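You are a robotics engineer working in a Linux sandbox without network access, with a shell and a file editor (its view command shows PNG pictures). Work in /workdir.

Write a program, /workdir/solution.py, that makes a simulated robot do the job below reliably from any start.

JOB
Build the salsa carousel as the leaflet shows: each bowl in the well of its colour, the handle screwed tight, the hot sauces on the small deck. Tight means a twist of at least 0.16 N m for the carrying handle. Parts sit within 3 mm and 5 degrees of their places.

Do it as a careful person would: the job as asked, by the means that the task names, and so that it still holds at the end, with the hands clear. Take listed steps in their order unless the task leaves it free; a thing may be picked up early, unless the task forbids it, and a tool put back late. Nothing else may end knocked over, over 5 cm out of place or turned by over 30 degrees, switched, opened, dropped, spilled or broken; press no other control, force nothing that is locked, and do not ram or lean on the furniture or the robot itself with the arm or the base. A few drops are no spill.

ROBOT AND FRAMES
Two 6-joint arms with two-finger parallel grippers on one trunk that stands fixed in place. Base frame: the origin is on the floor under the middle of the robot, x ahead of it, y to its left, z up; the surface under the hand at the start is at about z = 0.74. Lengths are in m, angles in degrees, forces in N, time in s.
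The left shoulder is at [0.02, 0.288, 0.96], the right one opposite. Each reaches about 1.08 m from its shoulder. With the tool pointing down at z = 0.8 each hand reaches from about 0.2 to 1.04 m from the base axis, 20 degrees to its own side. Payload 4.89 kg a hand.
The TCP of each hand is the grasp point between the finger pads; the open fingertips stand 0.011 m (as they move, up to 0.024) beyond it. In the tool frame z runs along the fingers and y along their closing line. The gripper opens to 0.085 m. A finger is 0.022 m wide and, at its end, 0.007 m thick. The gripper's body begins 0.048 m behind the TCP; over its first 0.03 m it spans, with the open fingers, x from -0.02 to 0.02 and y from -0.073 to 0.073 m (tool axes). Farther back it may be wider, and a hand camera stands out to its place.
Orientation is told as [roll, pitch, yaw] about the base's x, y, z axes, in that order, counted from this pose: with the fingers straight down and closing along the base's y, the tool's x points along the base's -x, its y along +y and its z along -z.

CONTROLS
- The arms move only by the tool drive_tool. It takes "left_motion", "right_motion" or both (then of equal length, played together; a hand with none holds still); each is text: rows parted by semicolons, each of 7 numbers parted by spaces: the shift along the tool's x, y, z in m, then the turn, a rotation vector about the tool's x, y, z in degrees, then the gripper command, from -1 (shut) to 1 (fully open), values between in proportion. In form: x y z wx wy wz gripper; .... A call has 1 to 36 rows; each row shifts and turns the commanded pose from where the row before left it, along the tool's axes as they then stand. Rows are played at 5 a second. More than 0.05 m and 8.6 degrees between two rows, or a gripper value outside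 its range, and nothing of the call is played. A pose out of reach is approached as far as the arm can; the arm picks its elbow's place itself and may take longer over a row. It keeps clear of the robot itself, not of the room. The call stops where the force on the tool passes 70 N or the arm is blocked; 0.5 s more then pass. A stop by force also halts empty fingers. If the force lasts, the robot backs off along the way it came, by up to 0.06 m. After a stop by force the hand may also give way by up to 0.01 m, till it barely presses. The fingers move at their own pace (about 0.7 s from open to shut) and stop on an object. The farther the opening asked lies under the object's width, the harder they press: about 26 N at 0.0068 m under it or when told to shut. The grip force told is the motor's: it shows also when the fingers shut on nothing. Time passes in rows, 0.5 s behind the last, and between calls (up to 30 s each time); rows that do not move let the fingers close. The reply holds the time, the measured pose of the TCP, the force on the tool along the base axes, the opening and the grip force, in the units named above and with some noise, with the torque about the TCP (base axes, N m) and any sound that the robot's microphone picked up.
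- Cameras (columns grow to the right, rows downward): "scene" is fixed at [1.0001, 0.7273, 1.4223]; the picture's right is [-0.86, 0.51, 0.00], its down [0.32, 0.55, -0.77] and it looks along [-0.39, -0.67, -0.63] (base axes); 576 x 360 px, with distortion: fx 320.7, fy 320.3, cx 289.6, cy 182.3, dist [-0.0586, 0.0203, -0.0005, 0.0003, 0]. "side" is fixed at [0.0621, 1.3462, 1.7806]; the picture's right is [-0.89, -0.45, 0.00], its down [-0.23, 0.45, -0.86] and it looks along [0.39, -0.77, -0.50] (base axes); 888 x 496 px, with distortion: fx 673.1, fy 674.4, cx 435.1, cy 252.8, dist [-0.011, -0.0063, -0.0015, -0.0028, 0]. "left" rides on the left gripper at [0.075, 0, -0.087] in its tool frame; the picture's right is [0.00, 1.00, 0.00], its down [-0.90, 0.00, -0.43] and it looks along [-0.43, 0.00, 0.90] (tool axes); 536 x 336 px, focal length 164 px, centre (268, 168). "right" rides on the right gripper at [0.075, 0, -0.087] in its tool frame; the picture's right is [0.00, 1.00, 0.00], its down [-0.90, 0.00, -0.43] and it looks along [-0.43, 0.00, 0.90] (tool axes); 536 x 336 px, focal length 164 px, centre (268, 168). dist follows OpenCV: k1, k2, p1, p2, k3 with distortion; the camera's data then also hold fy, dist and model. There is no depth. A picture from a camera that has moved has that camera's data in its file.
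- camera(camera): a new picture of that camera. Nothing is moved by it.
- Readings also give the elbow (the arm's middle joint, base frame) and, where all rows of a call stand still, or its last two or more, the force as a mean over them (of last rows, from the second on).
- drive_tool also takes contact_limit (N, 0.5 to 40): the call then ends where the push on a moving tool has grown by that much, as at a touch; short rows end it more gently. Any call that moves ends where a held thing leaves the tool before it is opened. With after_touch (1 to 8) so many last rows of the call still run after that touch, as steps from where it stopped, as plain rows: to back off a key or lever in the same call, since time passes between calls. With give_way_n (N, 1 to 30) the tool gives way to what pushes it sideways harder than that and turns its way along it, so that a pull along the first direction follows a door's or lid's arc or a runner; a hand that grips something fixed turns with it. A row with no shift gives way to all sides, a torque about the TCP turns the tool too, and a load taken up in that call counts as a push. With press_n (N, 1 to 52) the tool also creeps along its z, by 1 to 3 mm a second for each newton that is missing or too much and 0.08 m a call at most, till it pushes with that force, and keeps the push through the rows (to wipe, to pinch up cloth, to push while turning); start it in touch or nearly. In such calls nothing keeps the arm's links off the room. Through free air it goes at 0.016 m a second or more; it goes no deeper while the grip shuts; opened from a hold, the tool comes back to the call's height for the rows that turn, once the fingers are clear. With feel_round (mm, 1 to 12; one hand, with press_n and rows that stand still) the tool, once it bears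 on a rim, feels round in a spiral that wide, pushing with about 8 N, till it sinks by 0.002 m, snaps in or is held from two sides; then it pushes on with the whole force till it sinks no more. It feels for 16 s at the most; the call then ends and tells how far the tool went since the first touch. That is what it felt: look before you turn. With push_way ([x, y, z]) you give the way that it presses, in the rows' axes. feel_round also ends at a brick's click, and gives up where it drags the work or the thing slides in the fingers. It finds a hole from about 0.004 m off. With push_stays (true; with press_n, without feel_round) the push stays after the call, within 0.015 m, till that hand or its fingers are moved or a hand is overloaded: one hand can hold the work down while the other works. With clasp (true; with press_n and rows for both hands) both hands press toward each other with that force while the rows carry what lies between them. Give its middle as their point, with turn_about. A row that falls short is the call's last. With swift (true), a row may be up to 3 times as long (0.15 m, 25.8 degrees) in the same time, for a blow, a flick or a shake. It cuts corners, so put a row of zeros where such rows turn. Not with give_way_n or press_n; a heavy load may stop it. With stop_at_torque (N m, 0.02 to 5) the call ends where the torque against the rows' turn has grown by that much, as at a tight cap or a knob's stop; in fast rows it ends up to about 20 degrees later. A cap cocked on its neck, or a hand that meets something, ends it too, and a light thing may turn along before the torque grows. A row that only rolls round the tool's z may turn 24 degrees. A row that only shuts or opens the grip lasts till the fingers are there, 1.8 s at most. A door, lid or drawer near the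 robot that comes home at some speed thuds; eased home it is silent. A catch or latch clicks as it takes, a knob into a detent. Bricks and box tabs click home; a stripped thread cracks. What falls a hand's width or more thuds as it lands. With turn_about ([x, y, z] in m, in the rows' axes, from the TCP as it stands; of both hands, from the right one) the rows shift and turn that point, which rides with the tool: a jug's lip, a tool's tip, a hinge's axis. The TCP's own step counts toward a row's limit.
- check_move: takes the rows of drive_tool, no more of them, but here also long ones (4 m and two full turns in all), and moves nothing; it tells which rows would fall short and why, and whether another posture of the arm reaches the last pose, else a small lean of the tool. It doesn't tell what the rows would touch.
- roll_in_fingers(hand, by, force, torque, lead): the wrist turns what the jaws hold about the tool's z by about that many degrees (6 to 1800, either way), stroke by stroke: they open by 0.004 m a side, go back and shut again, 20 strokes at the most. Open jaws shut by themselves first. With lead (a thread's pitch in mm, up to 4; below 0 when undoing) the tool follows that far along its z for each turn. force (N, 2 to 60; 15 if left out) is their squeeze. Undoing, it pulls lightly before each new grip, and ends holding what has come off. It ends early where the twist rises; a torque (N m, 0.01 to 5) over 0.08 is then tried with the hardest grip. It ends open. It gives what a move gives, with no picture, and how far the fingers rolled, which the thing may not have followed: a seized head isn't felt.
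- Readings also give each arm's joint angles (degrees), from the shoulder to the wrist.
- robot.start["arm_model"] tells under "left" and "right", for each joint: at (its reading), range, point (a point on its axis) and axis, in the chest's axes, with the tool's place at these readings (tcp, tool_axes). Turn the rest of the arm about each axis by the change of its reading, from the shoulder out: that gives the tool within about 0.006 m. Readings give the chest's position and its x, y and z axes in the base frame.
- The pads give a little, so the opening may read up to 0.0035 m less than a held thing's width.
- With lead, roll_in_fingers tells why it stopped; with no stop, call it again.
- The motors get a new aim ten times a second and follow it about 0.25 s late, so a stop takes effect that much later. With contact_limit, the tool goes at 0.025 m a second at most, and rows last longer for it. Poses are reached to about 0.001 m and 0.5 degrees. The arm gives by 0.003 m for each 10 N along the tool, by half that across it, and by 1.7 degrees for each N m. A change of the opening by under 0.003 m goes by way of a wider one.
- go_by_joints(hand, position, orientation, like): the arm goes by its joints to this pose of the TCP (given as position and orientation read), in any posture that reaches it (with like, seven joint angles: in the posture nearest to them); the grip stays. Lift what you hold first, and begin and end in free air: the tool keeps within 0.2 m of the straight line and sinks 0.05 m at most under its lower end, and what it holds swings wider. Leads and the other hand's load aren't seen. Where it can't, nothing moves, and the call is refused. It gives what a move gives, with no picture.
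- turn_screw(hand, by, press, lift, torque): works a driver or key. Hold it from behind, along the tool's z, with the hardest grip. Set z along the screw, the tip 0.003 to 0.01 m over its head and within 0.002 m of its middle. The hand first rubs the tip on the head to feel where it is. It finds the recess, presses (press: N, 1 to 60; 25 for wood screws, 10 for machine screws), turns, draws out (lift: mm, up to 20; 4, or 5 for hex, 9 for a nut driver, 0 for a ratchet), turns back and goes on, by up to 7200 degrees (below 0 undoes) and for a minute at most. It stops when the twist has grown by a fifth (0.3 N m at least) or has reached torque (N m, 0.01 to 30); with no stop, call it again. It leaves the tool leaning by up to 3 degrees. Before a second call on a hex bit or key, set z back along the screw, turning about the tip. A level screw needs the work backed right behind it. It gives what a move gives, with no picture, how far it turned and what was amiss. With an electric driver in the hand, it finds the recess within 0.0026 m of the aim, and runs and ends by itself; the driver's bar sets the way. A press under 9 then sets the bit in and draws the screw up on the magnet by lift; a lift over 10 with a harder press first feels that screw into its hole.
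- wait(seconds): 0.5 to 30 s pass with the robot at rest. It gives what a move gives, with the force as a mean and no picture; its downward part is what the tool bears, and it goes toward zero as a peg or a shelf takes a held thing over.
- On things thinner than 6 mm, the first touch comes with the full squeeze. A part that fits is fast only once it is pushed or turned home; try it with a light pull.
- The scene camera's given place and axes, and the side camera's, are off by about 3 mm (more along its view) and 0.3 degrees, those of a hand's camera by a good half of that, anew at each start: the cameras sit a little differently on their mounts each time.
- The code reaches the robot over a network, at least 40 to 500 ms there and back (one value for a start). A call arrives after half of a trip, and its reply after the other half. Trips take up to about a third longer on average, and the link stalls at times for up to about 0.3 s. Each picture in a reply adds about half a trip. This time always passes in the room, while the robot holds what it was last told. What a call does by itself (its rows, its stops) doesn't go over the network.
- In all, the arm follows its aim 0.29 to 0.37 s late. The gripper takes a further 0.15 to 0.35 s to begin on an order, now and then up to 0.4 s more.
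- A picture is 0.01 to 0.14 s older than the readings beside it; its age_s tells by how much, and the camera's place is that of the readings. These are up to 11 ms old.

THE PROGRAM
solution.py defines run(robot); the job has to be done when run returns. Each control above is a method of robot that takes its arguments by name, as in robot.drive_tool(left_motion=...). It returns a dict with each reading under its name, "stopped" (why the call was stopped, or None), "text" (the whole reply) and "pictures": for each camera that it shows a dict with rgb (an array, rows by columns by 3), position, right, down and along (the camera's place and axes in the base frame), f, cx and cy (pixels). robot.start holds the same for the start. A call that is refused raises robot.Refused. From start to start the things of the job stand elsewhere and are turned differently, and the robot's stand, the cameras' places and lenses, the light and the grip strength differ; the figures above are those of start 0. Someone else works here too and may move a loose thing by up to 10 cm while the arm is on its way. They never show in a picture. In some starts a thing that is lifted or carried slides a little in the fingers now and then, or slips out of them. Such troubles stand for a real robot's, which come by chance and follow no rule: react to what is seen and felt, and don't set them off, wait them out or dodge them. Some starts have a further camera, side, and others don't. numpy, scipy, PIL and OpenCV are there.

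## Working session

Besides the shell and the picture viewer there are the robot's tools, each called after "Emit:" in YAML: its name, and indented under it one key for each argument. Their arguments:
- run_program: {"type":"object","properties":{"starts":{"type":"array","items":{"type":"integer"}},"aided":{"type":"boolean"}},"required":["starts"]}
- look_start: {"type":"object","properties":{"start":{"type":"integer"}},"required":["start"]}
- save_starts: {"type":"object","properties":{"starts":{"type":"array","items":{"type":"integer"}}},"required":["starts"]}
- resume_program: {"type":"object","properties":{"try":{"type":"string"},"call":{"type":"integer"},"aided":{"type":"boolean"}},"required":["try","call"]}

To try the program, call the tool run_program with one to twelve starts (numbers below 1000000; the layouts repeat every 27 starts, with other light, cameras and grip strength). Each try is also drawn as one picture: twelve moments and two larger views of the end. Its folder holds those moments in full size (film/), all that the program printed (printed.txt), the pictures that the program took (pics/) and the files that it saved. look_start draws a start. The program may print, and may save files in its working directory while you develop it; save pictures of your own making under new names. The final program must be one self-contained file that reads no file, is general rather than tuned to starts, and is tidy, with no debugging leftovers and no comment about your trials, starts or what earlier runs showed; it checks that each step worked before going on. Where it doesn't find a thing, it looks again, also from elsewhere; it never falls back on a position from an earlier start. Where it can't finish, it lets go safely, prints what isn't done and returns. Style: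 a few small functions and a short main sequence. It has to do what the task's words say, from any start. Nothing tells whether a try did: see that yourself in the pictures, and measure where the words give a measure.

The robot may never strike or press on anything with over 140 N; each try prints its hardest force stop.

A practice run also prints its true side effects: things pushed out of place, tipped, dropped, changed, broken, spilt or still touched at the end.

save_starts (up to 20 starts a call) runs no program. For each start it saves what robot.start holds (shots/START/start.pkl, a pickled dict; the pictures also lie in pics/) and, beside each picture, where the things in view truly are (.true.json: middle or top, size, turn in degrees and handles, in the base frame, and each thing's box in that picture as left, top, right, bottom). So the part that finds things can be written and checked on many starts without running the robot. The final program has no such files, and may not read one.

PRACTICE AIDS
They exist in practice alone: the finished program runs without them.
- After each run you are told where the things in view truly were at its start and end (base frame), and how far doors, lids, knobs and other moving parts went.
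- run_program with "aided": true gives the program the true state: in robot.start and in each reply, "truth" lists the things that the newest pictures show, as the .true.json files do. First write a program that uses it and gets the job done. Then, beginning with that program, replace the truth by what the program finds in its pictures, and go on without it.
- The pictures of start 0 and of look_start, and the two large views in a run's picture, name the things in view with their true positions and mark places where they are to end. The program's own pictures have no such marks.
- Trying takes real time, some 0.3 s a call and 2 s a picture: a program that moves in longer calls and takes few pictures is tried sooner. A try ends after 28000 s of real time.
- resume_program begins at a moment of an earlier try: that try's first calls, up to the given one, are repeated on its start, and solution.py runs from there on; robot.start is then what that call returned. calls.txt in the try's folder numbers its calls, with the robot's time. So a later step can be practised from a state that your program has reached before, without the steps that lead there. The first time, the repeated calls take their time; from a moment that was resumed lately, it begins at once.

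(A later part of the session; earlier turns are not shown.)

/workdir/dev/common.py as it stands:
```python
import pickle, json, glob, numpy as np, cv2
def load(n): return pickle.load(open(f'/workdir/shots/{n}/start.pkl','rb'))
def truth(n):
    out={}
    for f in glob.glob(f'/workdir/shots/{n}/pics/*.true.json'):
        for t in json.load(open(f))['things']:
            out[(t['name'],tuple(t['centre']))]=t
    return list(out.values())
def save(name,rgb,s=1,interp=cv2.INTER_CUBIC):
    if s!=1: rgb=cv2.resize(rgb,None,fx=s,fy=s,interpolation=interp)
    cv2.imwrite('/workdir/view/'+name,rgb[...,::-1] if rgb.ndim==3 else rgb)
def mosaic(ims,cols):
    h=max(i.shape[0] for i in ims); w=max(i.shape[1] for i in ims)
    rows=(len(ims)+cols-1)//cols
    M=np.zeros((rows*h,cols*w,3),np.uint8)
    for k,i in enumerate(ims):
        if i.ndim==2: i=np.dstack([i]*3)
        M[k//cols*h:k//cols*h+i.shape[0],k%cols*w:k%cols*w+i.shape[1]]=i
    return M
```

View /workdir/view/a.png

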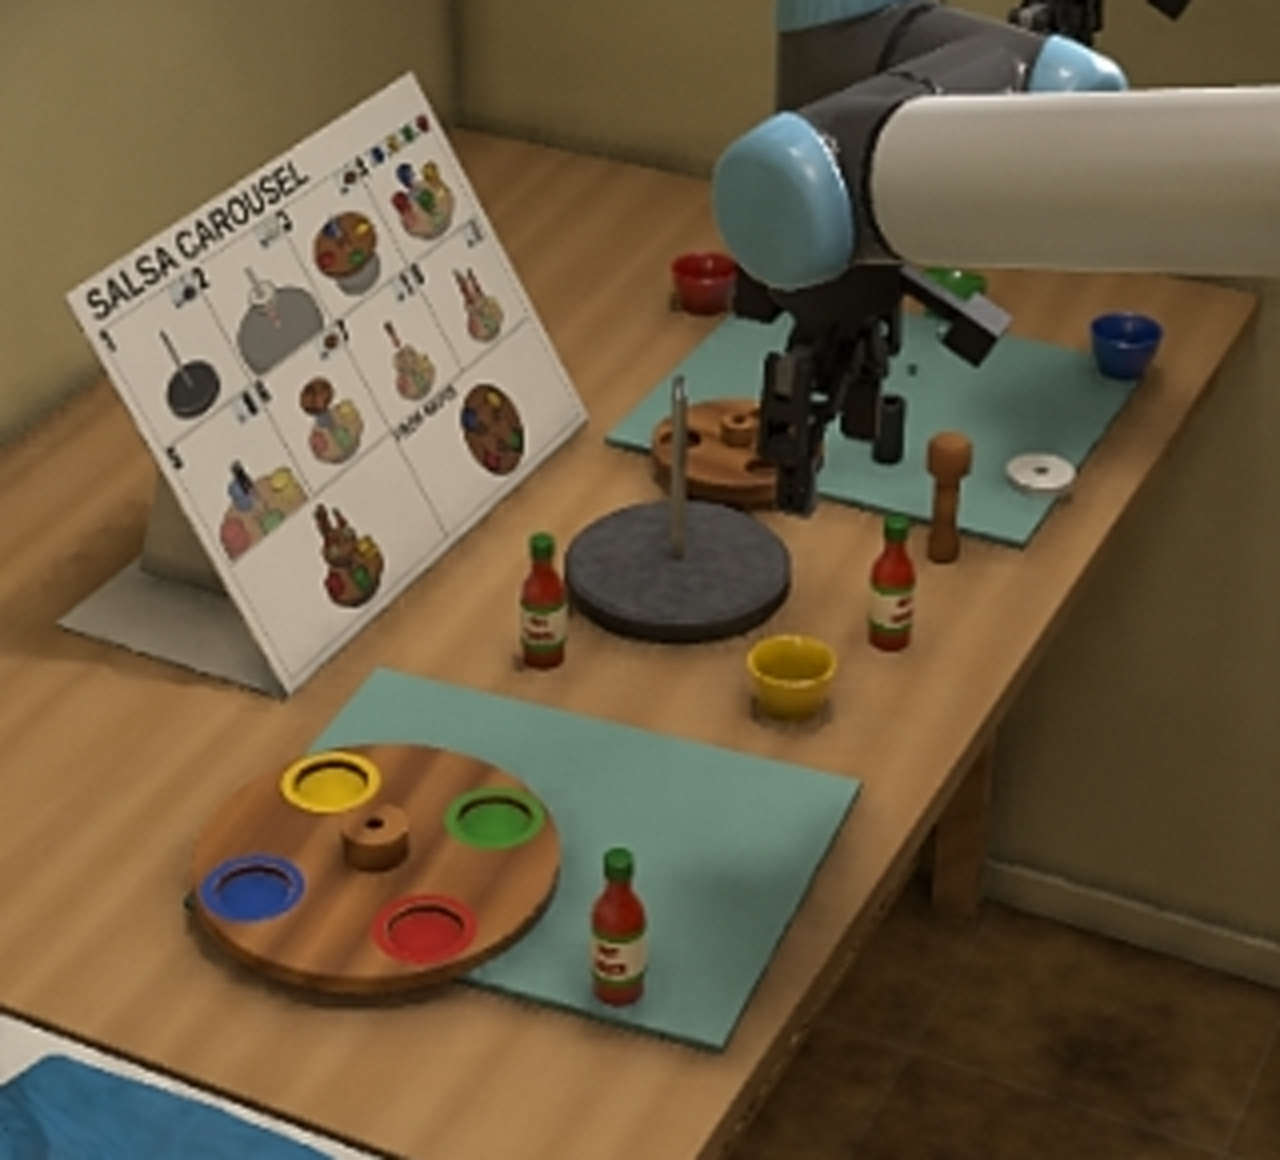

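View /workdir/view/b.png

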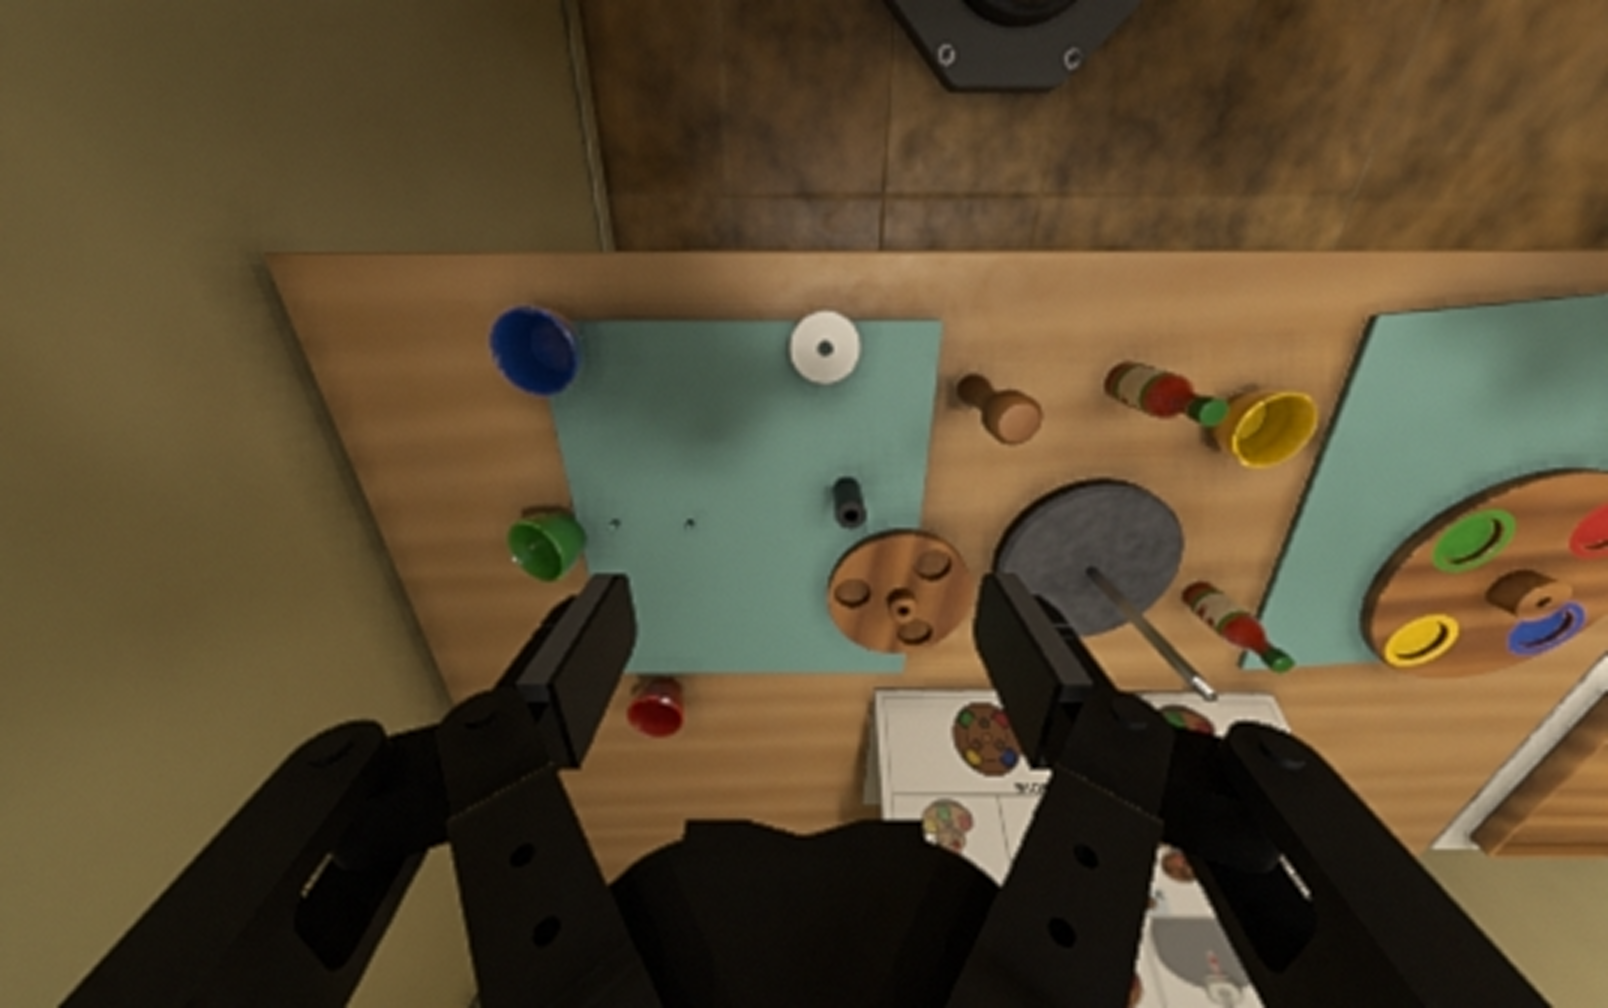

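```bash
cd /workdir/dev; python3 -c "
from common import *
ab={'bearing ring':'ring','carousel foot':'foot','carrying handle':'hand','hot sauce bottle':'bot','large deck':'LD','small deck':'SD','spacer tube':'sp','carousel leaflet':'leaf','bowl board':'bb','deck board':'db'}
sizes=set()
for n in range(27):
    T=sorted(truth(n),key=lambda t:t['name'])
    o=[]
    for t in T:
        sizes.add((t['name'],tuple(t['size'])))
        nm=ab.get(t['name'],t['name'].replace(' salsa bowl',''))
        o.append('%s(%.2f,%.2f,%d)%s'%(nm,t['centre'][0],t['centre'][1],round(t['foot_top_z'][0]*1000)-740,(' TILT%d'%t['tilt'] if t['tilt'] else '')))
    print(n,len(T),' '.join(o))
for s in sorted(sizes): print(s)
"
```

```text
0 15 ring(0.56,-0.34,10) blue(0.56,-0.53,10) bb(0.71,-0.40,0) foot(0.75,-0.10,0) hand(0.59,-0.22,0) db(0.70,0.21,0) green(0.72,-0.57,-6) TILT19 bot(0.59,0.31,10) bot(0.79,0.02,0) bot(0.59,-0.10,0) LD(0.77,0.28,10) red(0.92,-0.50,0) SD(0.78,-0.27,10) sp(0.68,-0.32,10) yellow(0.62,-0.00,0)
1 16 ring(0.86,-0.52,0) blue(0.58,-0.60,0) bb(0.61,-0.40,0) foot(0.64,-0.11,0) leaf(0.92,-0.13,0) hand(0.50,-0.28,10) db(0.61,0.19,0) green(0.52,-0.38,10) bot(0.48,-0.07,0) bot(0.47,0.23,10) bot(0.73,0.02,0) LD(0.65,0.29,10) red(0.72,-0.49,10) SD(0.69,-0.30,10) sp(0.41,-0.53,-5) TILT90 yellow(0.49,-0.20,0)
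2 14 ring(0.73,-0.35,10) blue(0.60,-0.46,10) foot(0.65,-0.02,0) hand(0.63,-0.38,10) db(0.76,0.24,0) green(0.77,-0.54,0) bot(0.57,0.14,0) bot(0.81,0.08,0) bot(0.64,-0.14,0) LD(0.78,0.26,10) red(0.90,-0.15,0) SD(0.86,-0.31,10) sp(0.75,-0.29,10) yellow(0.72,-0.16,0)
3 16 ring(0.88,-0.40,0) blue(0.47,-0.43,10) bb(0.64,-0.32,0) foot(0.72,-0.03,0) leaf(0.96,-0.05,0) hand(0.63,-0.52,-10) TILT86 db(0.66,0.24,0) green(0.65,-0.41,10) bot(0.52,0.36,10) bot(0.58,-0.06,0) bot(0.47,-0.09,0) LD(0.68,0.24,10) red(0.53,0.02,0) SD(0.72,-0.25,10) sp(0.51,-0.27,10) yellow(0.55,-0.16,-6) TILT25
4 16 ring(0.70,-0.50,0) blue(0.72,-0.39,10) bb(0.61,-0.30,0) foot(0.65,0.00,0) leaf(0.91,-0.05,0) hand(0.58,-0.47,0) db(0.60,0.28,0) green(0.51,-0.27,10) bot(0.44,0.40,10) bot(0.60,0.17,10) bot(0.76,0.06,0) LD(0.69,0.35,10) red(0.52,-0.10,0) SD(0.64,-0.21,10) sp(0.43,-0.41,0) yellow(0.44,0.10,0)
5 15 ring(0.60,-0.51,-4) TILT22 blue(0.61,-0.14,0) bb(0.76,-0.35,0) foot(0.75,-0.08,0) hand(0.92,-0.47,10) db(0.74,0.26,0) green(0.84,-0.48,10) bot(0.60,0.08,0) bot(0.76,0.11,0) bot(0.92,0.06,0) LD(0.77,0.29,10) red(0.58,-0.36,-7) TILT24 SD(0.82,-0.30,10) sp(0.95,-0.30,0) yellow(0.64,-0.24,10)
6 15 ring(0.75,-0.24,10) blue(0.62,-0.39,-5) TILT17 bb(0.81,-0.30,0) foot(0.72,-0.03,0) hand(0.75,-0.17,10) db(0.81,0.30,0) green(0.88,-0.48,0) bot(0.70,0.12,0) bot(0.81,0.15,0) bot(0.65,0.18,10) LD(0.85,0.41,10) red(0.93,-0.03,0) SD(0.88,-0.26,10) sp(0.90,-0.12,0) yellow(0.77,-0.51,0)
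7 16 ring(0.95,-0.31,0) blue(0.51,-0.11,-7) TILT21 bb(0.70,-0.23,0) foot(0.71,0.04,0) leaf(1.01,0.09,0) hand(0.59,-0.44,0) db(0.70,0.33,0) green(0.69,-0.45,0) bot(0.61,0.47,10) bot(0.55,0.10,0) bot(0.50,0.26,0) LD(0.73,0.29,10) red(0.52,-0.22,-5) TILT23 SD(0.78,-0.16,10) sp(0.75,-0.43,0) yellow(0.56,-0.35,10)
8 14 ring(0.91,-0.45,0) blue(0.86,-0.57,0) foot(0.77,-0.13,0) hand(0.52,-0.43,0) db(0.71,0.19,0) green(0.60,-0.57,-5) TILT18 bot(0.52,0.05,0) bot(0.63,0.37,-6) TILT90 bot(0.64,-0.06,0) LD(0.75,0.10,10) red(0.61,-0.42,10) SD(0.79,-0.33,10) sp(0.64,-0.32,10) yellow(0.79,-0.48,10)
9 15 ring(0.81,-0.36,10) blue(0.58,-0.19,10) bb(0.71,-0.30,0) foot(0.64,-0.02,0) hand(0.76,-0.51,-10) TILT86 db(0.71,0.30,0) green(0.59,-0.44,10) bot(0.55,0.37,10) bot(0.61,0.39,10) bot(0.55,0.13,0) LD(0.80,0.39,10) red(0.73,-0.36,10) SD(0.79,-0.23,10) sp(0.87,-0.48,0) yellow(0.85,-0.04,0)
10 16 ring(0.61,-0.36,10) blue(0.54,-0.01,0) bb(0.71,-0.30,0) foot(0.71,-0.00,0) leaf(1.00,0.05,0) hand(0.90,-0.34,0) db(0.71,0.30,0) green(0.77,-0.47,0) bot(0.61,0.28,10) bot(0.64,0.15,0) bot(0.57,0.11,-4) TILT90 LD(0.76,0.31,10) red(0.67,-0.23,10) SD(0.79,-0.23,10) sp(0.85,-0.10,0) yellow(0.54,-0.11,0)
11 14 ring(0.75,-0.32,10) blue(0.47,-0.18,-6) TILT16 bb(0.66,-0.25,0) foot(0.64,0.08,0) hand(0.48,-0.35,0) green(0.58,-0.44,0) bot(0.54,0.27,10) bot(0.49,0.40,10) bot(0.46,0.10,0) LD(0.71,0.35,10) red(0.48,-0.01,0) SD(0.72,-0.14,10) sp(0.80,-0.42,0) yellow(0.57,-0.11,10)
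12 15 ring(0.72,-0.33,10) blue(0.56,-0.25,-4) TILT19 bb(0.75,-0.25,0) foot(0.80,0.03,0) hand(0.66,-0.46,0) db(0.76,0.34,0) green(0.86,-0.43,0) bot(0.75,0.19,0) bot(0.61,0.37,10) bot(0.61,0.54,-4) TILT90 LD(0.79,0.36,10) red(0.78,-0.43,0) SD(0.76,-0.17,10) sp(0.87,-0.27,10) yellow(0.62,-0.01,0)
13 14 ring(1.05,-0.40,0) blue(0.70,-0.50,0) bb(0.81,-0.30,0) foot(0.85,0.00,0) hand(0.76,-0.34,10) green(0.86,-0.50,0) bot(0.74,0.11,0) bot(0.81,0.14,0) bot(0.67,0.40,10) LD(0.89,0.35,10) red(0.67,-0.41,10) SD(0.89,-0.18,10) sp(0.79,-0.47,0) yellow(0.65,-0.14,-7) TILT25
14 16 ring(0.94,-0.41,0) blue(0.78,-0.43,0) bb(0.71,-0.25,0) foot(0.74,0.04,0) leaf(1.01,0.08,0) hand(0.61,-0.23,10) db(0.71,0.34,0) green(0.60,-0.44,0) bot(0.55,0.41,10) bot(0.74,0.27,10) bot(0.74,0.16,0) LD(0.76,0.42,10) red(0.73,-0.29,10) SD(0.80,-0.15,10) sp(0.52,-0.32,0) yellow(0.56,0.10,0)
15 15 ring(0.95,-0.42,0) blue(0.47,-0.36,-6) TILT18 bb(0.65,-0.34,0) foot(0.70,-0.05,0) hand(0.62,-0.53,0) db(0.66,0.24,0) green(0.55,-0.21,10) bot(0.49,0.40,0) bot(0.77,0.07,0) bot(0.58,-0.08,0) LD(0.70,0.29,10) red(0.49,-0.50,-6) TILT25 SD(0.72,-0.23,10) sp(0.80,-0.33,10) yellow(0.56,0.06,0)
16 16 ring(0.57,-0.18,10) blue(0.51,-0.40,10) bb(0.61,-0.30,0) foot(0.55,0.01,0) leaf(0.91,0.03,0) hand(0.65,-0.40,10) db(0.61,0.29,0) green(0.82,-0.42,0) bot(0.55,0.18,10) bot(0.46,0.47,0) bot(0.70,0.21,10) LD(0.64,0.37,10) red(0.62,-0.47,-2) TILT16 SD(0.74,-0.29,10) sp(0.52,-0.49,0) yellow(0.73,-0.03,0)
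17 15 ring(0.65,-0.63,0) blue(0.80,-0.54,10) bb(0.70,-0.40,0) foot(0.77,-0.09,0) hand(0.65,-0.47,10) db(0.70,0.20,0) green(0.57,-0.53,10) bot(0.55,-0.04,0) bot(0.83,0.09,10) bot(0.57,0.30,10) LD(0.78,0.29,10) red(0.52,-0.34,-7) TILT20 SD(0.78,-0.33,10) sp(0.91,-0.35,-5) TILT90 yellow(0.65,-0.29,10)
18 16 ring(0.59,-0.27,10) blue(0.78,-0.32,10) bb(0.66,-0.30,0) foot(0.69,0.02,0) leaf(0.96,-0.02,0) hand(0.58,-0.51,0) db(0.66,0.29,0) green(0.65,-0.48,0) bot(0.47,0.04,0) TILT90 bot(0.53,0.10,-7) TILT90 bot(0.53,-0.10,0) LD(0.70,0.28,10) red(0.54,-0.01,0) SD(0.74,-0.18,10) sp(0.62,-0.18,10) yellow(0.47,-0.26,-5) TILT17
19 15 ring(0.75,-0.32,10) blue(0.79,-0.43,0) bb(0.71,-0.25,0) foot(0.66,0.04,0) hand(0.90,-0.28,0) db(0.71,0.34,0) green(0.62,-0.43,0) bot(0.68,0.18,0) bot(0.53,0.16,0) bot(0.52,0.24,0) LD(0.80,0.43,10) red(0.66,-0.18,10) SD(0.77,-0.18,10) sp(0.72,-0.43,-5) TILT90 yellow(0.53,-0.18,-8) TILT24
20 16 ring(0.92,-0.31,0) blue(0.48,-0.28,-7) TILT22 bb(0.66,-0.30,0) foot(0.56,0.05,0) leaf(0.96,-0.01,0) hand(0.55,-0.47,0) db(0.66,0.29,0) green(0.71,-0.51,0) bot(0.54,0.45,0) bot(0.69,0.17,10) bot(0.52,-0.08,0) LD(0.70,0.41,10) red(0.52,-0.16,10) SD(0.74,-0.20,10) sp(0.73,-0.36,10) yellow(0.78,0.01,0)
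21 15 ring(0.71,-0.46,0) blue(0.50,-0.27,10) bb(0.66,-0.25,0) foot(0.58,0.04,0) hand(0.86,-0.21,0) db(0.66,0.34,0) green(0.56,-0.44,0) bot(0.57,0.41,10) bot(0.59,0.52,-3) TILT90 bot(0.47,0.41,0) LD(0.77,0.40,10) red(0.86,-0.39,0) SD(0.73,-0.23,10) sp(0.72,-0.35,10) yellow(0.50,-0.15,10)
22 15 ring(0.84,-0.32,-4) TILT23 blue(0.48,-0.31,-9) TILT28 bb(0.66,-0.25,0) foot(0.70,0.05,0) hand(0.71,-0.34,10) db(0.66,0.34,0) green(0.55,-0.39,10) bot(0.57,0.43,10) bot(0.52,0.19,0) bot(0.61,0.18,0) LD(0.74,0.42,10) red(0.53,-0.04,0) SD(0.74,-0.18,10) sp(0.80,-0.42,0) yellow(0.62,-0.11,10)
23 15 ring(0.93,-0.39,10) blue(0.78,-0.44,0) bb(0.76,-0.25,0) foot(0.71,0.08,0) hand(0.70,-0.15,10) db(0.76,0.34,0) green(0.64,-0.42,-5) TILT16 bot(0.73,0.49,0) bot(0.67,0.50,0) bot(0.88,0.09,0) LD(0.81,0.34,10) red(0.74,-0.34,10) SD(0.85,-0.17,10) sp(0.66,-0.07,0) yellow(0.84,-0.33,10)
24 15 ring(0.64,-0.42,-2) TILT13 blue(0.76,-0.44,0) bb(0.71,-0.25,0) foot(0.73,0.02,0) hand(0.57,-0.42,0) db(0.71,0.34,0) green(0.57,-0.24,10) bot(0.58,0.54,-4) TILT90 bot(0.51,0.46,0) bot(0.58,0.04,0) LD(0.73,0.37,10) red(0.54,-0.04,0) SD(0.85,-0.28,10) sp(0.66,-0.27,10) yellow(0.73,-0.30,10)
25 15 ring(0.86,-0.45,10) blue(0.72,-0.39,10) bb(0.81,-0.30,0) foot(0.79,-0.01,0) hand(0.92,-0.33,10) db(0.80,0.30,0) green(0.78,-0.18,10) bot(0.67,0.30,10) bot(0.64,0.02,0) bot(0.66,-0.04,0) LD(0.88,0.39,10) red(0.83,-0.37,10) SD(0.91,-0.21,10) sp(0.65,-0.11,0) yellow(0.64,-0.27,10)
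26 15 ring(0.75,-0.58,0) blue(0.56,-0.32,10) bb(0.71,-0.40,0) foot(0.72,-0.08,0) hand(0.79,-0.43,10) db(0.70,0.21,0) green(0.64,-0.61,0) bot(0.55,0.21,10) bot(0.53,-0.13,0) bot(0.53,-0.05,0) LD(0.76,0.20,10) red(0.90,-0.48,-6) TILT20 SD(0.79,-0.33,10) sp(0.82,-0.22,0) yellow(0.67,-0.24,-6) TILT23
('bearing ring', (0.05, 0.05, 0.01))
('blue salsa bowl', (0.058, 0.057, 0.036))
('bowl board', (0.3, 0.34, 0.021))
('carousel foot', (0.16, 0.16, 0.167))
('carousel leaflet', (0.42, 0.193, 0.265))
('carrying handle', (0.032, 0.032, 0.097))
('deck board', (0.26, 0.34, 0.01))
('green salsa bowl', (0.058, 0.057, 0.036))
('hot sauce bottle', (0.03, 0.03, 0.096))
('large deck', (0.22, 0.22, 0.036))
('red salsa bowl', (0.058, 0.057, 0.036))
('small deck', (0.13, 0.13, 0.034))
('spacer tube', (0.024, 0.024, 0.05))
('yellow salsa bowl', (0.058, 0.057, 0.036))
```

```bash
cd /workdir/dev; python3 -c "
from common import *
save('a.png',mosaic([load(n)['pictures']['right']['rgb'][40:280] for n in range(1,16)],3))
"
```

```text
(no output)
```

View /workdir/view/a.png

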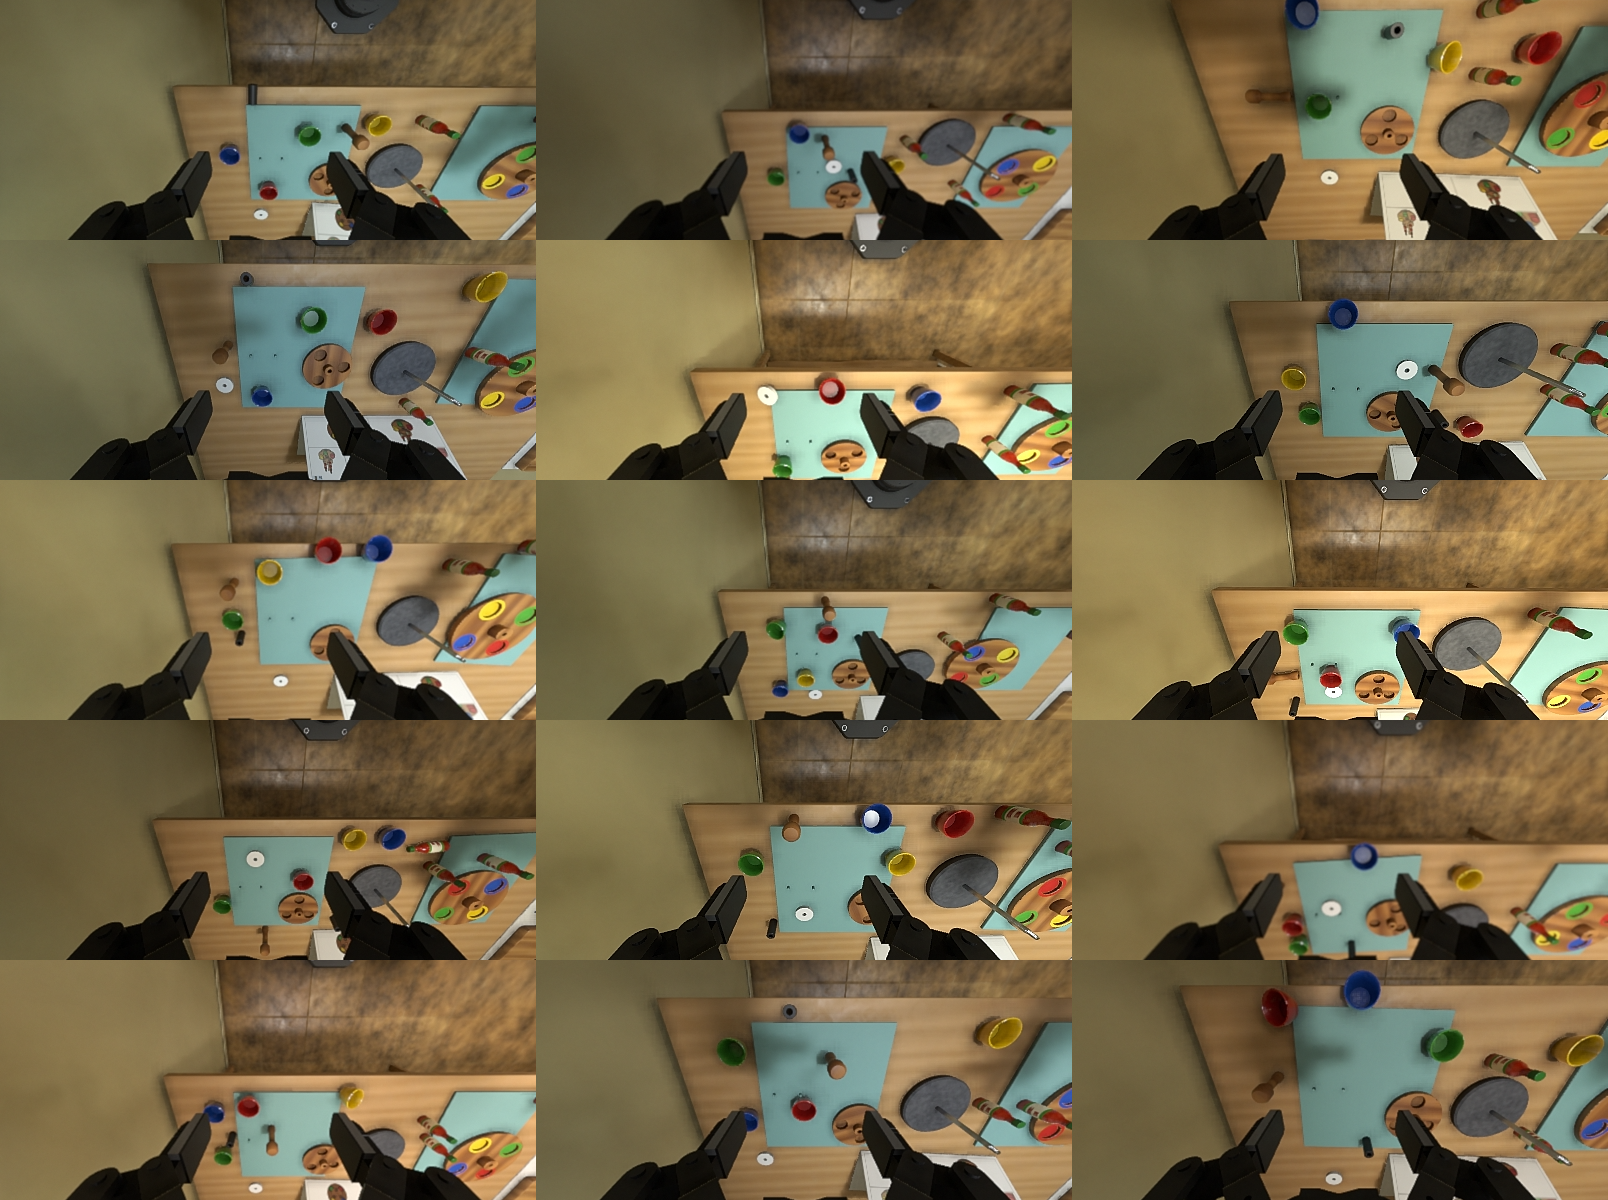

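```bash
cd /workdir; cat > dev/base0.py <<'E'
import numpy as np, cv2, pickle, time
from scipy.spatial.transform import Rotation as Rot
DOWN=np.diag([-1.,1.,-1.])
def rot(axis,deg): return Rot.from_euler(axis,deg,degrees=True).as_matrix()
class Bot:
    def __init__(s,robot):
        s.robot=robot; s.r=robot.start; s.g={h:min(1,2*s.r[h+'_width']/0.085-1) if s.r[h+'_grip_force']<3 else -1 for h in('left','right')}; s.shots=[]; s.truth=robot.start.get('truth')
    def pose(s,h):
        return np.array(s.r[h+'_position']), Rot.from_euler('xyz',s.r[h+'_orientation'],degrees=True).as_matrix()@DOWN
    def rows(s,h,p1,R1,step=0.04,ang=8.0):
        p0,R0=s.pose(h); p1=np.array(p1,float)
        w=Rot.from_matrix(R0.T@R1).as_rotvec()
        n=int(max(1,np.ceil(np.linalg.norm(p1-p0)/step),np.ceil(np.degrees(np.linalg.norm(w))/ang)))
        out=[]
        for i in range(n):
            R=R0@Rot.from_rotvec(w*i/n).as_matrix()
            out.append([*(R.T@(p1-p0)/n),*np.degrees(w/n),s.g[h]])
        return out
    def play(s,h,rows,**k):
        for i in range(0,len(rows),36):
            t=time.time()
            s.r=s.robot.drive_tool(**{h+'_motion':'; '.join(' '.join('%.5f'%v for v in r) for r in rows[i:i+36])},**k)
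            s.dt=time.time()-t
            if s.r['stopped']: print('  stopped:',s.r['stopped']); break
        return s.r
    def move(s,h,p,R=None,step=0.04,ang=8.0,**k):
        if R is None: R=s.pose(h)[1]
        s.play(h,s.rows(h,p,R,step,ang),**k); s.show(h,'move',p,R)
    def grip(s,h,w):
        s.g[h]=float(np.clip(2*w/0.085-1,-1,1)); s.play(h,[[0]*6+[s.g[h]]]); s.show(h,'grip')
    def show(s,h,tag,p=None,R=None):
        q,Q=s.pose(h); r=s.r
        print(tag,h[0],'t=%.1f'%r['clock'],q,r[h+'_orientation'],'' if p is None else 'err %s %.1f'%(np.round((q-p)*1000,1),np.degrees(Rot.from_matrix(Q.T@R).magnitude())),'F',r[h+'_ft_force'],'T',r[h+'_ft_torque'],'w',r[h+'_width'],r[h+'_grip_force'])
    def shot(s,c):
        r=s.robot.camera(camera=c); p=dict(r['pictures'][c]); p['cam']=c
        p['read']={k:v for k,v in s.r.items() if k not in('pictures','text','truth','arm_model')}; p['truth']=r.get('truth'); s.shots.append(p)
        s.lastcam=r
        return p
    def dump(s): pickle.dump(s.shots,open('shots.pkl','wb'))
E
cat dev/base0.py - > solution.py <<'E'
def run(robot):
    b=Bot(robot)
    print([ (t['name'],t['centre']) for t in robot.start['truth']])
    b.move('left',[0.45,0.4,1.1])
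    print(b.r.keys(), b.r['pictures'].keys(), b.dt); print(b.r['text'])
    Y=rot('z',-5)
    c=np.array([0.916,-0.134,0.74])+Y@np.array([-0.0965,0,0])
    lean=np.radians(27)
    up=Y@np.array([np.sin(lean),0,np.cos(lean)]); n=Y@np.array([-np.cos(lean),0,np.sin(lean)]); side=Y@np.array([0,1,0])
    R=Y@rot('y',-45)@DOWN
    b.move('right',[0.6,-0.2,1.15],DOWN)
    b.move('right',c+up*0.25+n*0.12,R); b.shot('right'); print(b.lastcam.keys()); print(b.lastcam['text'])
    for u in (0.27,0.19):
        for sd in ((-0.15,-0.05,0.05,0.15) if u>0.2 else (0.15,-0.05,-0.15)):
            if u<0.2: b.move('right',c+up*0.27+n*0.04+side*sd,R)
            b.move('right',c+up*u+n*0.04+side*sd,R); b.shot('right')
            if u<0.2: b.move('right',c+up*0.27+n*0.04+side*sd,R)
    b.shot('side'); b.shot('scene')
    b.dump()
E
```

```text
(no output)
```

Emit:
run_program:
  starts: [1]
  aided: true

```text
start 1: the program ran to its end; ended at 28 s after 26 calls; force stops 0; side effects: none; picture: runs/003_start1/film.png
truly, at the start (base frame, m): carousel foot middle [0.638, -0.108, 0.823], turned -89.0 degrees; bearing ring middle [0.862, -0.517, 0.745], turned -39.0 degrees; large deck middle [0.654, 0.286, 0.768], turned -112.0 degrees; spacer tube middle [0.415, -0.531, 0.751], turned 87.0 degrees; small deck middle [0.685, -0.297, 0.767], turned -146.0 degrees; red salsa bowl middle [0.716, -0.489, 0.768], turned -54.0 degrees; green salsa bowl middle [0.516, -0.384, 0.768], turned -5.0 degrees; yellow salsa bowl middle [0.49, -0.205, 0.758], turned 45.0 degrees; blue salsa bowl middle [0.585, -0.599, 0.758], turned -177.0 degrees; hot sauce bottle middle [0.485, -0.075, 0.788], turned -47.0 degrees; hot sauce bottle middle [0.475, 0.23, 0.798],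 turned 25.0 degrees; hot sauce bottle middle [0.732, 0.017, 0.788], turned -114.0 degrees; carrying handle middle [0.504, -0.281, 0.798], turned 175.0 degrees; deck board middle [0.613, 0.19, 0.745], turned -90.0 degrees; bowl board middle [0.613, -0.4, 0.75], turned -90.0 degrees; carousel leaflet middle [0.916, -0.134, 0.873], turned -95.0 degrees
truly, at the end (base frame, m): carousel foot middle [0.638, -0.108, 0.823], turned -89.0 degrees; bearing ring middle [0.862, -0.517, 0.745], turned -39.0 degrees; large deck middle [0.654, 0.286, 0.768], turned -112.0 degrees; spacer tube middle [0.415, -0.531, 0.751], turned 87.0 degrees; small deck middle [0.685, -0.297, 0.767], turned -146.0 degrees; red salsa bowl middle [0.716, -0.489, 0.768], turned -54.0 degrees; green salsa bowl middle [0.516, -0.384, 0.768], turned -5.0 degrees; yellow salsa bowl middle [0.49, -0.205, 0.758], turned 45.0 degrees; blue salsa bowl middle [0.585, -0.599, 0.758], turned -177.0 degrees; hot sauce bottle middle [0.485, -0.075, 0.788], turned -47.0 degrees; hot sauce bottle middle [0.475, 0.23, 0.798], turned 25.0 degrees; hot sauce bottle middle [0.732, 0.017, 0.788], turned -114.0 degrees; carrying handle middle [0.504, -0.281, 0.798], turned 175.0 degrees; carousel leaflet middle [0.916, -0.134, 0.873], turned -95.0 degrees; bowl board middle [0.613, -0.4, 0.75], turned -90.0 degrees; folded blue t-shirt middle [0.643, 0.598, 0.771], turned -89.0 degrees
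, 0.7]
right_ft_torque: [0.02, -0.01, -0.03]
right_width: 0.0852
right_grip_force: 0.1
right_joint angles: [-35.8, -25.5, 0.0, 120.1, 94.6, 90.0, -35.8]
right_elbow: [-0.0829, -0.3092, 1.3429]
left joints allow a turn about the tool's z of: [150.0, -190.0]
chest position: [0.0001, -0.0001, 0.9599]
chest axes: [[1.0, 0.0001, 0.0], [-0.0001, 1.0, 0.0], [0.0, 0.0, 1.0]]
move r t=5.7 [ 0.6017 -0.2005  1.1481] [-0.1, 0.1, 0.0] err [ 1.7 -0.5 -1.9] 0.1 F [-0.3, -0.1, 0.6] T [0.03, 0.0, 0.02] w 0.0852 0.1
move r t=7.9 [ 0.8252 -0.1276  1.0227] [0.1, -44.9, -5.2] err [-1.2 -1.4  5.5] 0.2 F [-0.2, -0.1, -0.1] T [-0.03, -0.02, -0.02] w 0.0852 0.1
dict_keys(['stopped', 'text', 'taken', 'truth', 'pictures'])
taken
move r t=9.8 [ 0.8949 -0.2802  0.9973] [0.2, -45.0, -5.1] err [ 1.5  2.4 -1.4] 0.1 F [-0.1, -0.1, 0.9] T [0.03, 0.02, -0.03] w 0.0852 0.0
move r t=11.3 [ 0.9026 -0.1833  0.9984] [0.1, -45.0, -5.2] err [ 0.5 -0.3 -0.3] 0.1 F [0.4, 0.3, 0.4] T [-0.03, -0.01, 0.02] w 0.0852 0.1
move r t=12.8 [ 0.9096 -0.0875  0.9965] [-0.4, -45.1, -4.6] err [-1.2 -4.1 -2.2] 0.3 F [0.1, 0.2, 0.1] T [-0.02, 0.04, 0.01] w 0.0852 0.0
move r t=14.4 [0.9197 0.0168 0.9977] [-0.1, -45.1, -4.9] err [ 0.2  0.5 -1. ] 0.1 F [1.0, -0.8, 0.0] T [0.02, 0.0, -0.04] w 0.0852 0.0
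move r t=15.5 [0.9184 0.0168 1.0003] [0.1, -45.2, -5.0] err [-1.1  0.5  1.6] 0.2 F [1.0, -0.6, -0.3] T [-0.02, 0.0, 0.0] w 0.0852 0.1
move r t=17.0 [0.8841 0.021  0.9257] [0.3, -44.9, -5.0] err [ 0.7  1.6 -1.8] 0.3 F [-0.3, -0.4, -0.2] T [0.02, 0.03, -0.02] w 0.0852 0.1
move r t=18.6 [0.9181 0.0155 1.0007] [-0.4, -44.9, -4.6] err [-1.4 -0.8  2. ] 0.3 F [0.2, -0.9, 0.0] T [-0.02, -0.01, 0.0] w 0.0852 0.0
move r t=20.3 [ 0.9015 -0.1817  0.9994] [0.3, -45.0, -5.6] err [-0.6  1.3  0.7] 0.4 F [0.2, 0.5, 0.8] T [0.02, -0.02, 0.03] w 0.0852 0.1
move r t=21.7 [ 0.8661 -0.1795  0.9264] [0.3, -45.0, -5.1] err [ 0.2  0.3 -1.1] 0.2 F [-1.2, -0.2, 0.2] T [-0.01, -0.02, -0.02] w 0.0852 0.0
move r t=23.2 [ 0.9024 -0.183   0.9983] [-0.4, -45.0, -4.7] err [ 0.3 -0.  -0.4] 0.3 F [0.4, 0.5, 0.1] T [0.02, 0.04, 0.02] w 0.0852 0.1
move r t=24.6 [ 0.8933 -0.2821  0.9978] [0.2, -45.0, -5.1] err [-0.1  0.5 -0.9] 0.1 F [-0.3, -0.4, 0.1] T [-0.02, 0.01, 0.02] w 0.0852 0.1
move r t=25.8 [ 0.8568 -0.2786  0.9288] [0.2, -45.0, -5.1] err [-0.4  0.8  1.3] 0.1 F [-1.2, 0.4, 0.0] T [0.01, -0.02, -0.03] w 0.0852 0.1
move r t=27.1 [ 0.8928 -0.2799  0.9984] [-0.4, -45.1, -4.7] err [-0.6  2.7 -0.3] 0.3 F [-0.2, -0.3, -0.4] T [0.02, 0.01, 0.0] w 0.0852 0.1
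```

```bash
cd /workdir; ls runs/003_start1 runs/003_start1/pics | head -50; head -c 2600 runs/003_start1/printed.txt | tail -c 1900; head -5 runs/003_start1/calls.txt | cut -c1-250; cd dev; python3 -c "
from common import *
S=pickle.load(open('../runs/003_start1/shots.pkl','rb'))
save('a.png',mosaic([s['rgb'][:260][::-1,::-1] for s in S[:8]],3))
"
```

```text
runs/003_start1:
calls.txt
film
film.png
pics
printed.txt
shots.pkl
solution.py

runs/003_start1/pics:
000_left.json
000_left.png
000_right.json
000_right.png
000_scene.json
000_scene.png
000_side.json
000_side.png
005_right.json
005_right.png
007_right.json
007_right.png
010_right.json
010_right.png
012_right.json
012_right.png
014_right.json
014_right.png
018_right.json
018_right.png
022_right.json
022_right.png
027_right.json
027_right.png
029_side.json
029_side.png
030_scene.json
030_scene.png
 [0.4509 0.3993 1.1003] [-0.2, -0.1, 0.0] err [ 0.9 -0.7  0.3] 0.2 F [0.1, 0.0, 0.5] T [-0.02, -0.01, 0.0] w 0.0854 0.1
dict_keys(['stopped', 'text', 'clock', 'left_position', 'left_orientation', 'left_ft_force', 'left_ft_torque', 'left_width', 'left_grip_force', 'left_joint angles', 'left_elbow', 'right_position', 'right_orientation', 'right_ft_force', 'right_ft_torque', 'right_width', 'right_grip_force', 'right_joint angles', 'right_elbow', "left joints allow a turn about the tool's z of", 'chest position', 'chest axes', 'truth', 'pictures']) dict_keys([]) 1.7020161151885986
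clock: 2.8
left_position: [0.4509, 0.3993, 1.1003]
left_orientation: [-0.2, -0.1, 0.0]
left_ft_force: [0.1, 0.0, 0.5]
left_ft_torque: [-0.02, -0.01, 0.0]
left_width: 0.0854
left_grip_force: 0.1
left_joint angles: [-17.1, -17.0, 0.0, 110.5, 93.6, 89.8, -17.1]
left_elbow: [-0.054, 0.3751, 1.3689]
right_position: [0.388, -0.4913, 1.07]
right_orientation: [0.0, 0.0, 0.0]
right_ft_force: [0.3, 0.6, 0.7]
right_ft_torque: [0.02, -0.01, -0.03]
right_width: 0.0852
right_grip_force: 0.1
right_joint angles: [-35.8, -25.5, 0.0, 120.1, 94.6, 90.0, -35.8]
right_elbow: [-0.0829, -0.3092, 1.3429]
left joints allow a turn about the tool's z of: [150.0, -190.0]
chest position: [0.0001, -0.0001, 0.9599]
chest axes: [[1.0, 0.0001, 0.0], [-0.0001, 1.0, 0.0], [0.0, 0.0, 1.0]]
move r t=5.7 [ 0.6017 -0.2005  1.1481] [-0.1, 0.1, 0.0] err [ 1.7 -0.5 -1.9] 0.1 F [-0.3, -0.1, 0.6] T [0.03, 0.0, 0.02] w 0.0852 0.1
move r t=7.9 [ 0.8252 -0.1276  1.0227] [0.1, -44.9, -5.2] err [-1.2 -1.4  5.5] 0.2 F [-0.2, -0.1, -0.1] T [-0.03, -0.02, -0.02] w 0.0852 0.1
dict_keys(['stopped', 'text', 'taken', 'truth', 'pictures'])
taken
move r t=9.8 [ 0.8949 -0.2802  0.9973] [0.2, -45.0, -5.1] err [ 1.5  2.4 -1.4] 0.1 F [-0.1, -0.1, 0.9] T [0.03, 0.02, -0.03] w 0.0852 0.0
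move r t=11.3 [ 0.9026 -0.1833  0.9984] [0.1, -45.0, -5.2] err [ 0.5 -01 2.8 s drive_tool
2 5.7 s drive_tool
3 7.9 s drive_tool
4 8.0 s camera
5 9.8 s drive_tool
```

View /workdir/view/a.png

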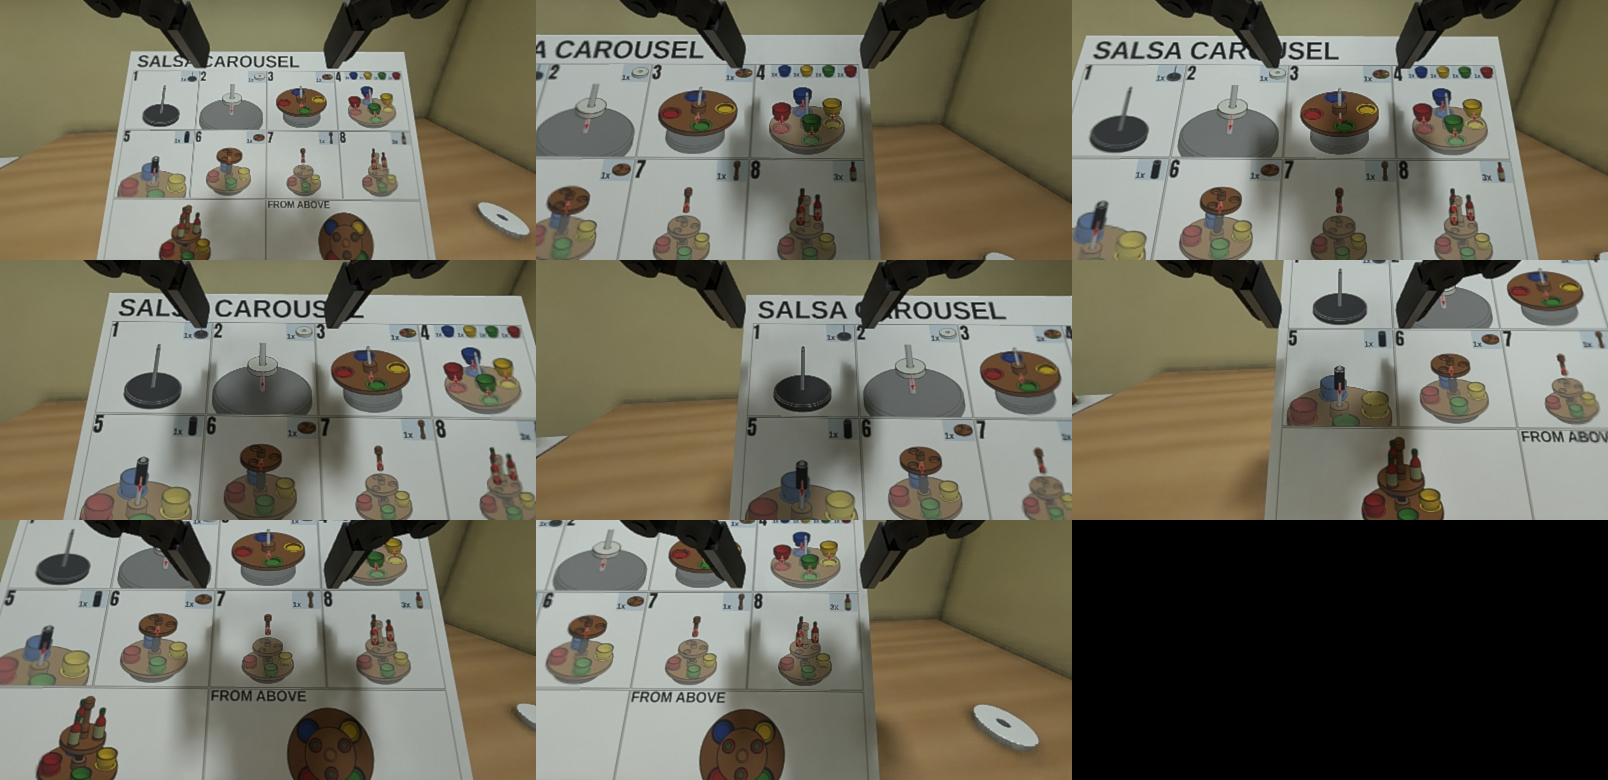

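```bash
cd /workdir; cat dev/base0.py - > solution.py <<'E'
def run(robot):
    b=Bot(robot)
    t0=time.time()
    b.move('left',[0.45,0.4,1.1])
    def view(h,p,dz,back=0.0,tilt=0,yaw=0):
        R=rot('z',yaw)@rot('y',-tilt)@DOWN
        q=np.array([p[0],p[1],dz])-rot('z',yaw)@np.array([back,0,0])
        z=max(0.97,q[2])
        b.move(h,[*b.pose(h)[0][:2],z]); b.move(h,[q[0],q[1],z],R); b.move(h,q,R); b.play(h,[[0]*6+[1]]*2); b.show(h,'settled',q,R); 
        t=time.time(); b.shot(h); print('pic',time.time()-t,'call',b.dt)
    view('right',[0.862,-0.517],0.775)           # ring
    view('right',[0.862,-0.517],0.79,-0.01,35,-50)
    view('right',[0.585,-0.599],0.80)           # blue
    view('right',[0.585,-0.599],0.79,0.0,45)
    view('right',[0.415,-0.531],0.785,0,0,90)           # spacer lying
    view('right',[0.415,-0.531],0.785,0,40,0)
    view('right',[0.504,-0.281],0.83,0.01,50)  # handle
    view('right',[0.485,-0.075],0.83,0.01,50)  # bottle
    view('right',[0.685,-0.297],0.83,-0.02)  # small deck
    view('right',[0.685,-0.297],0.82,0.0,35,45)
    view('right',[0.638,-0.108],0.94,0.0)  # foot
    view('right',[0.638,-0.108],0.92,0.0,40,45)
    b.move('right',[0.5,-0.3,1.05],DOWN)
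    view('left',[0.654,0.286],0.86,-0.04)
    view('left',[0.654,0.286],0.82,0.0,35,-45)
    b.dump(); print('real',time.time()-t0)
E
```

```text
(no output)
```

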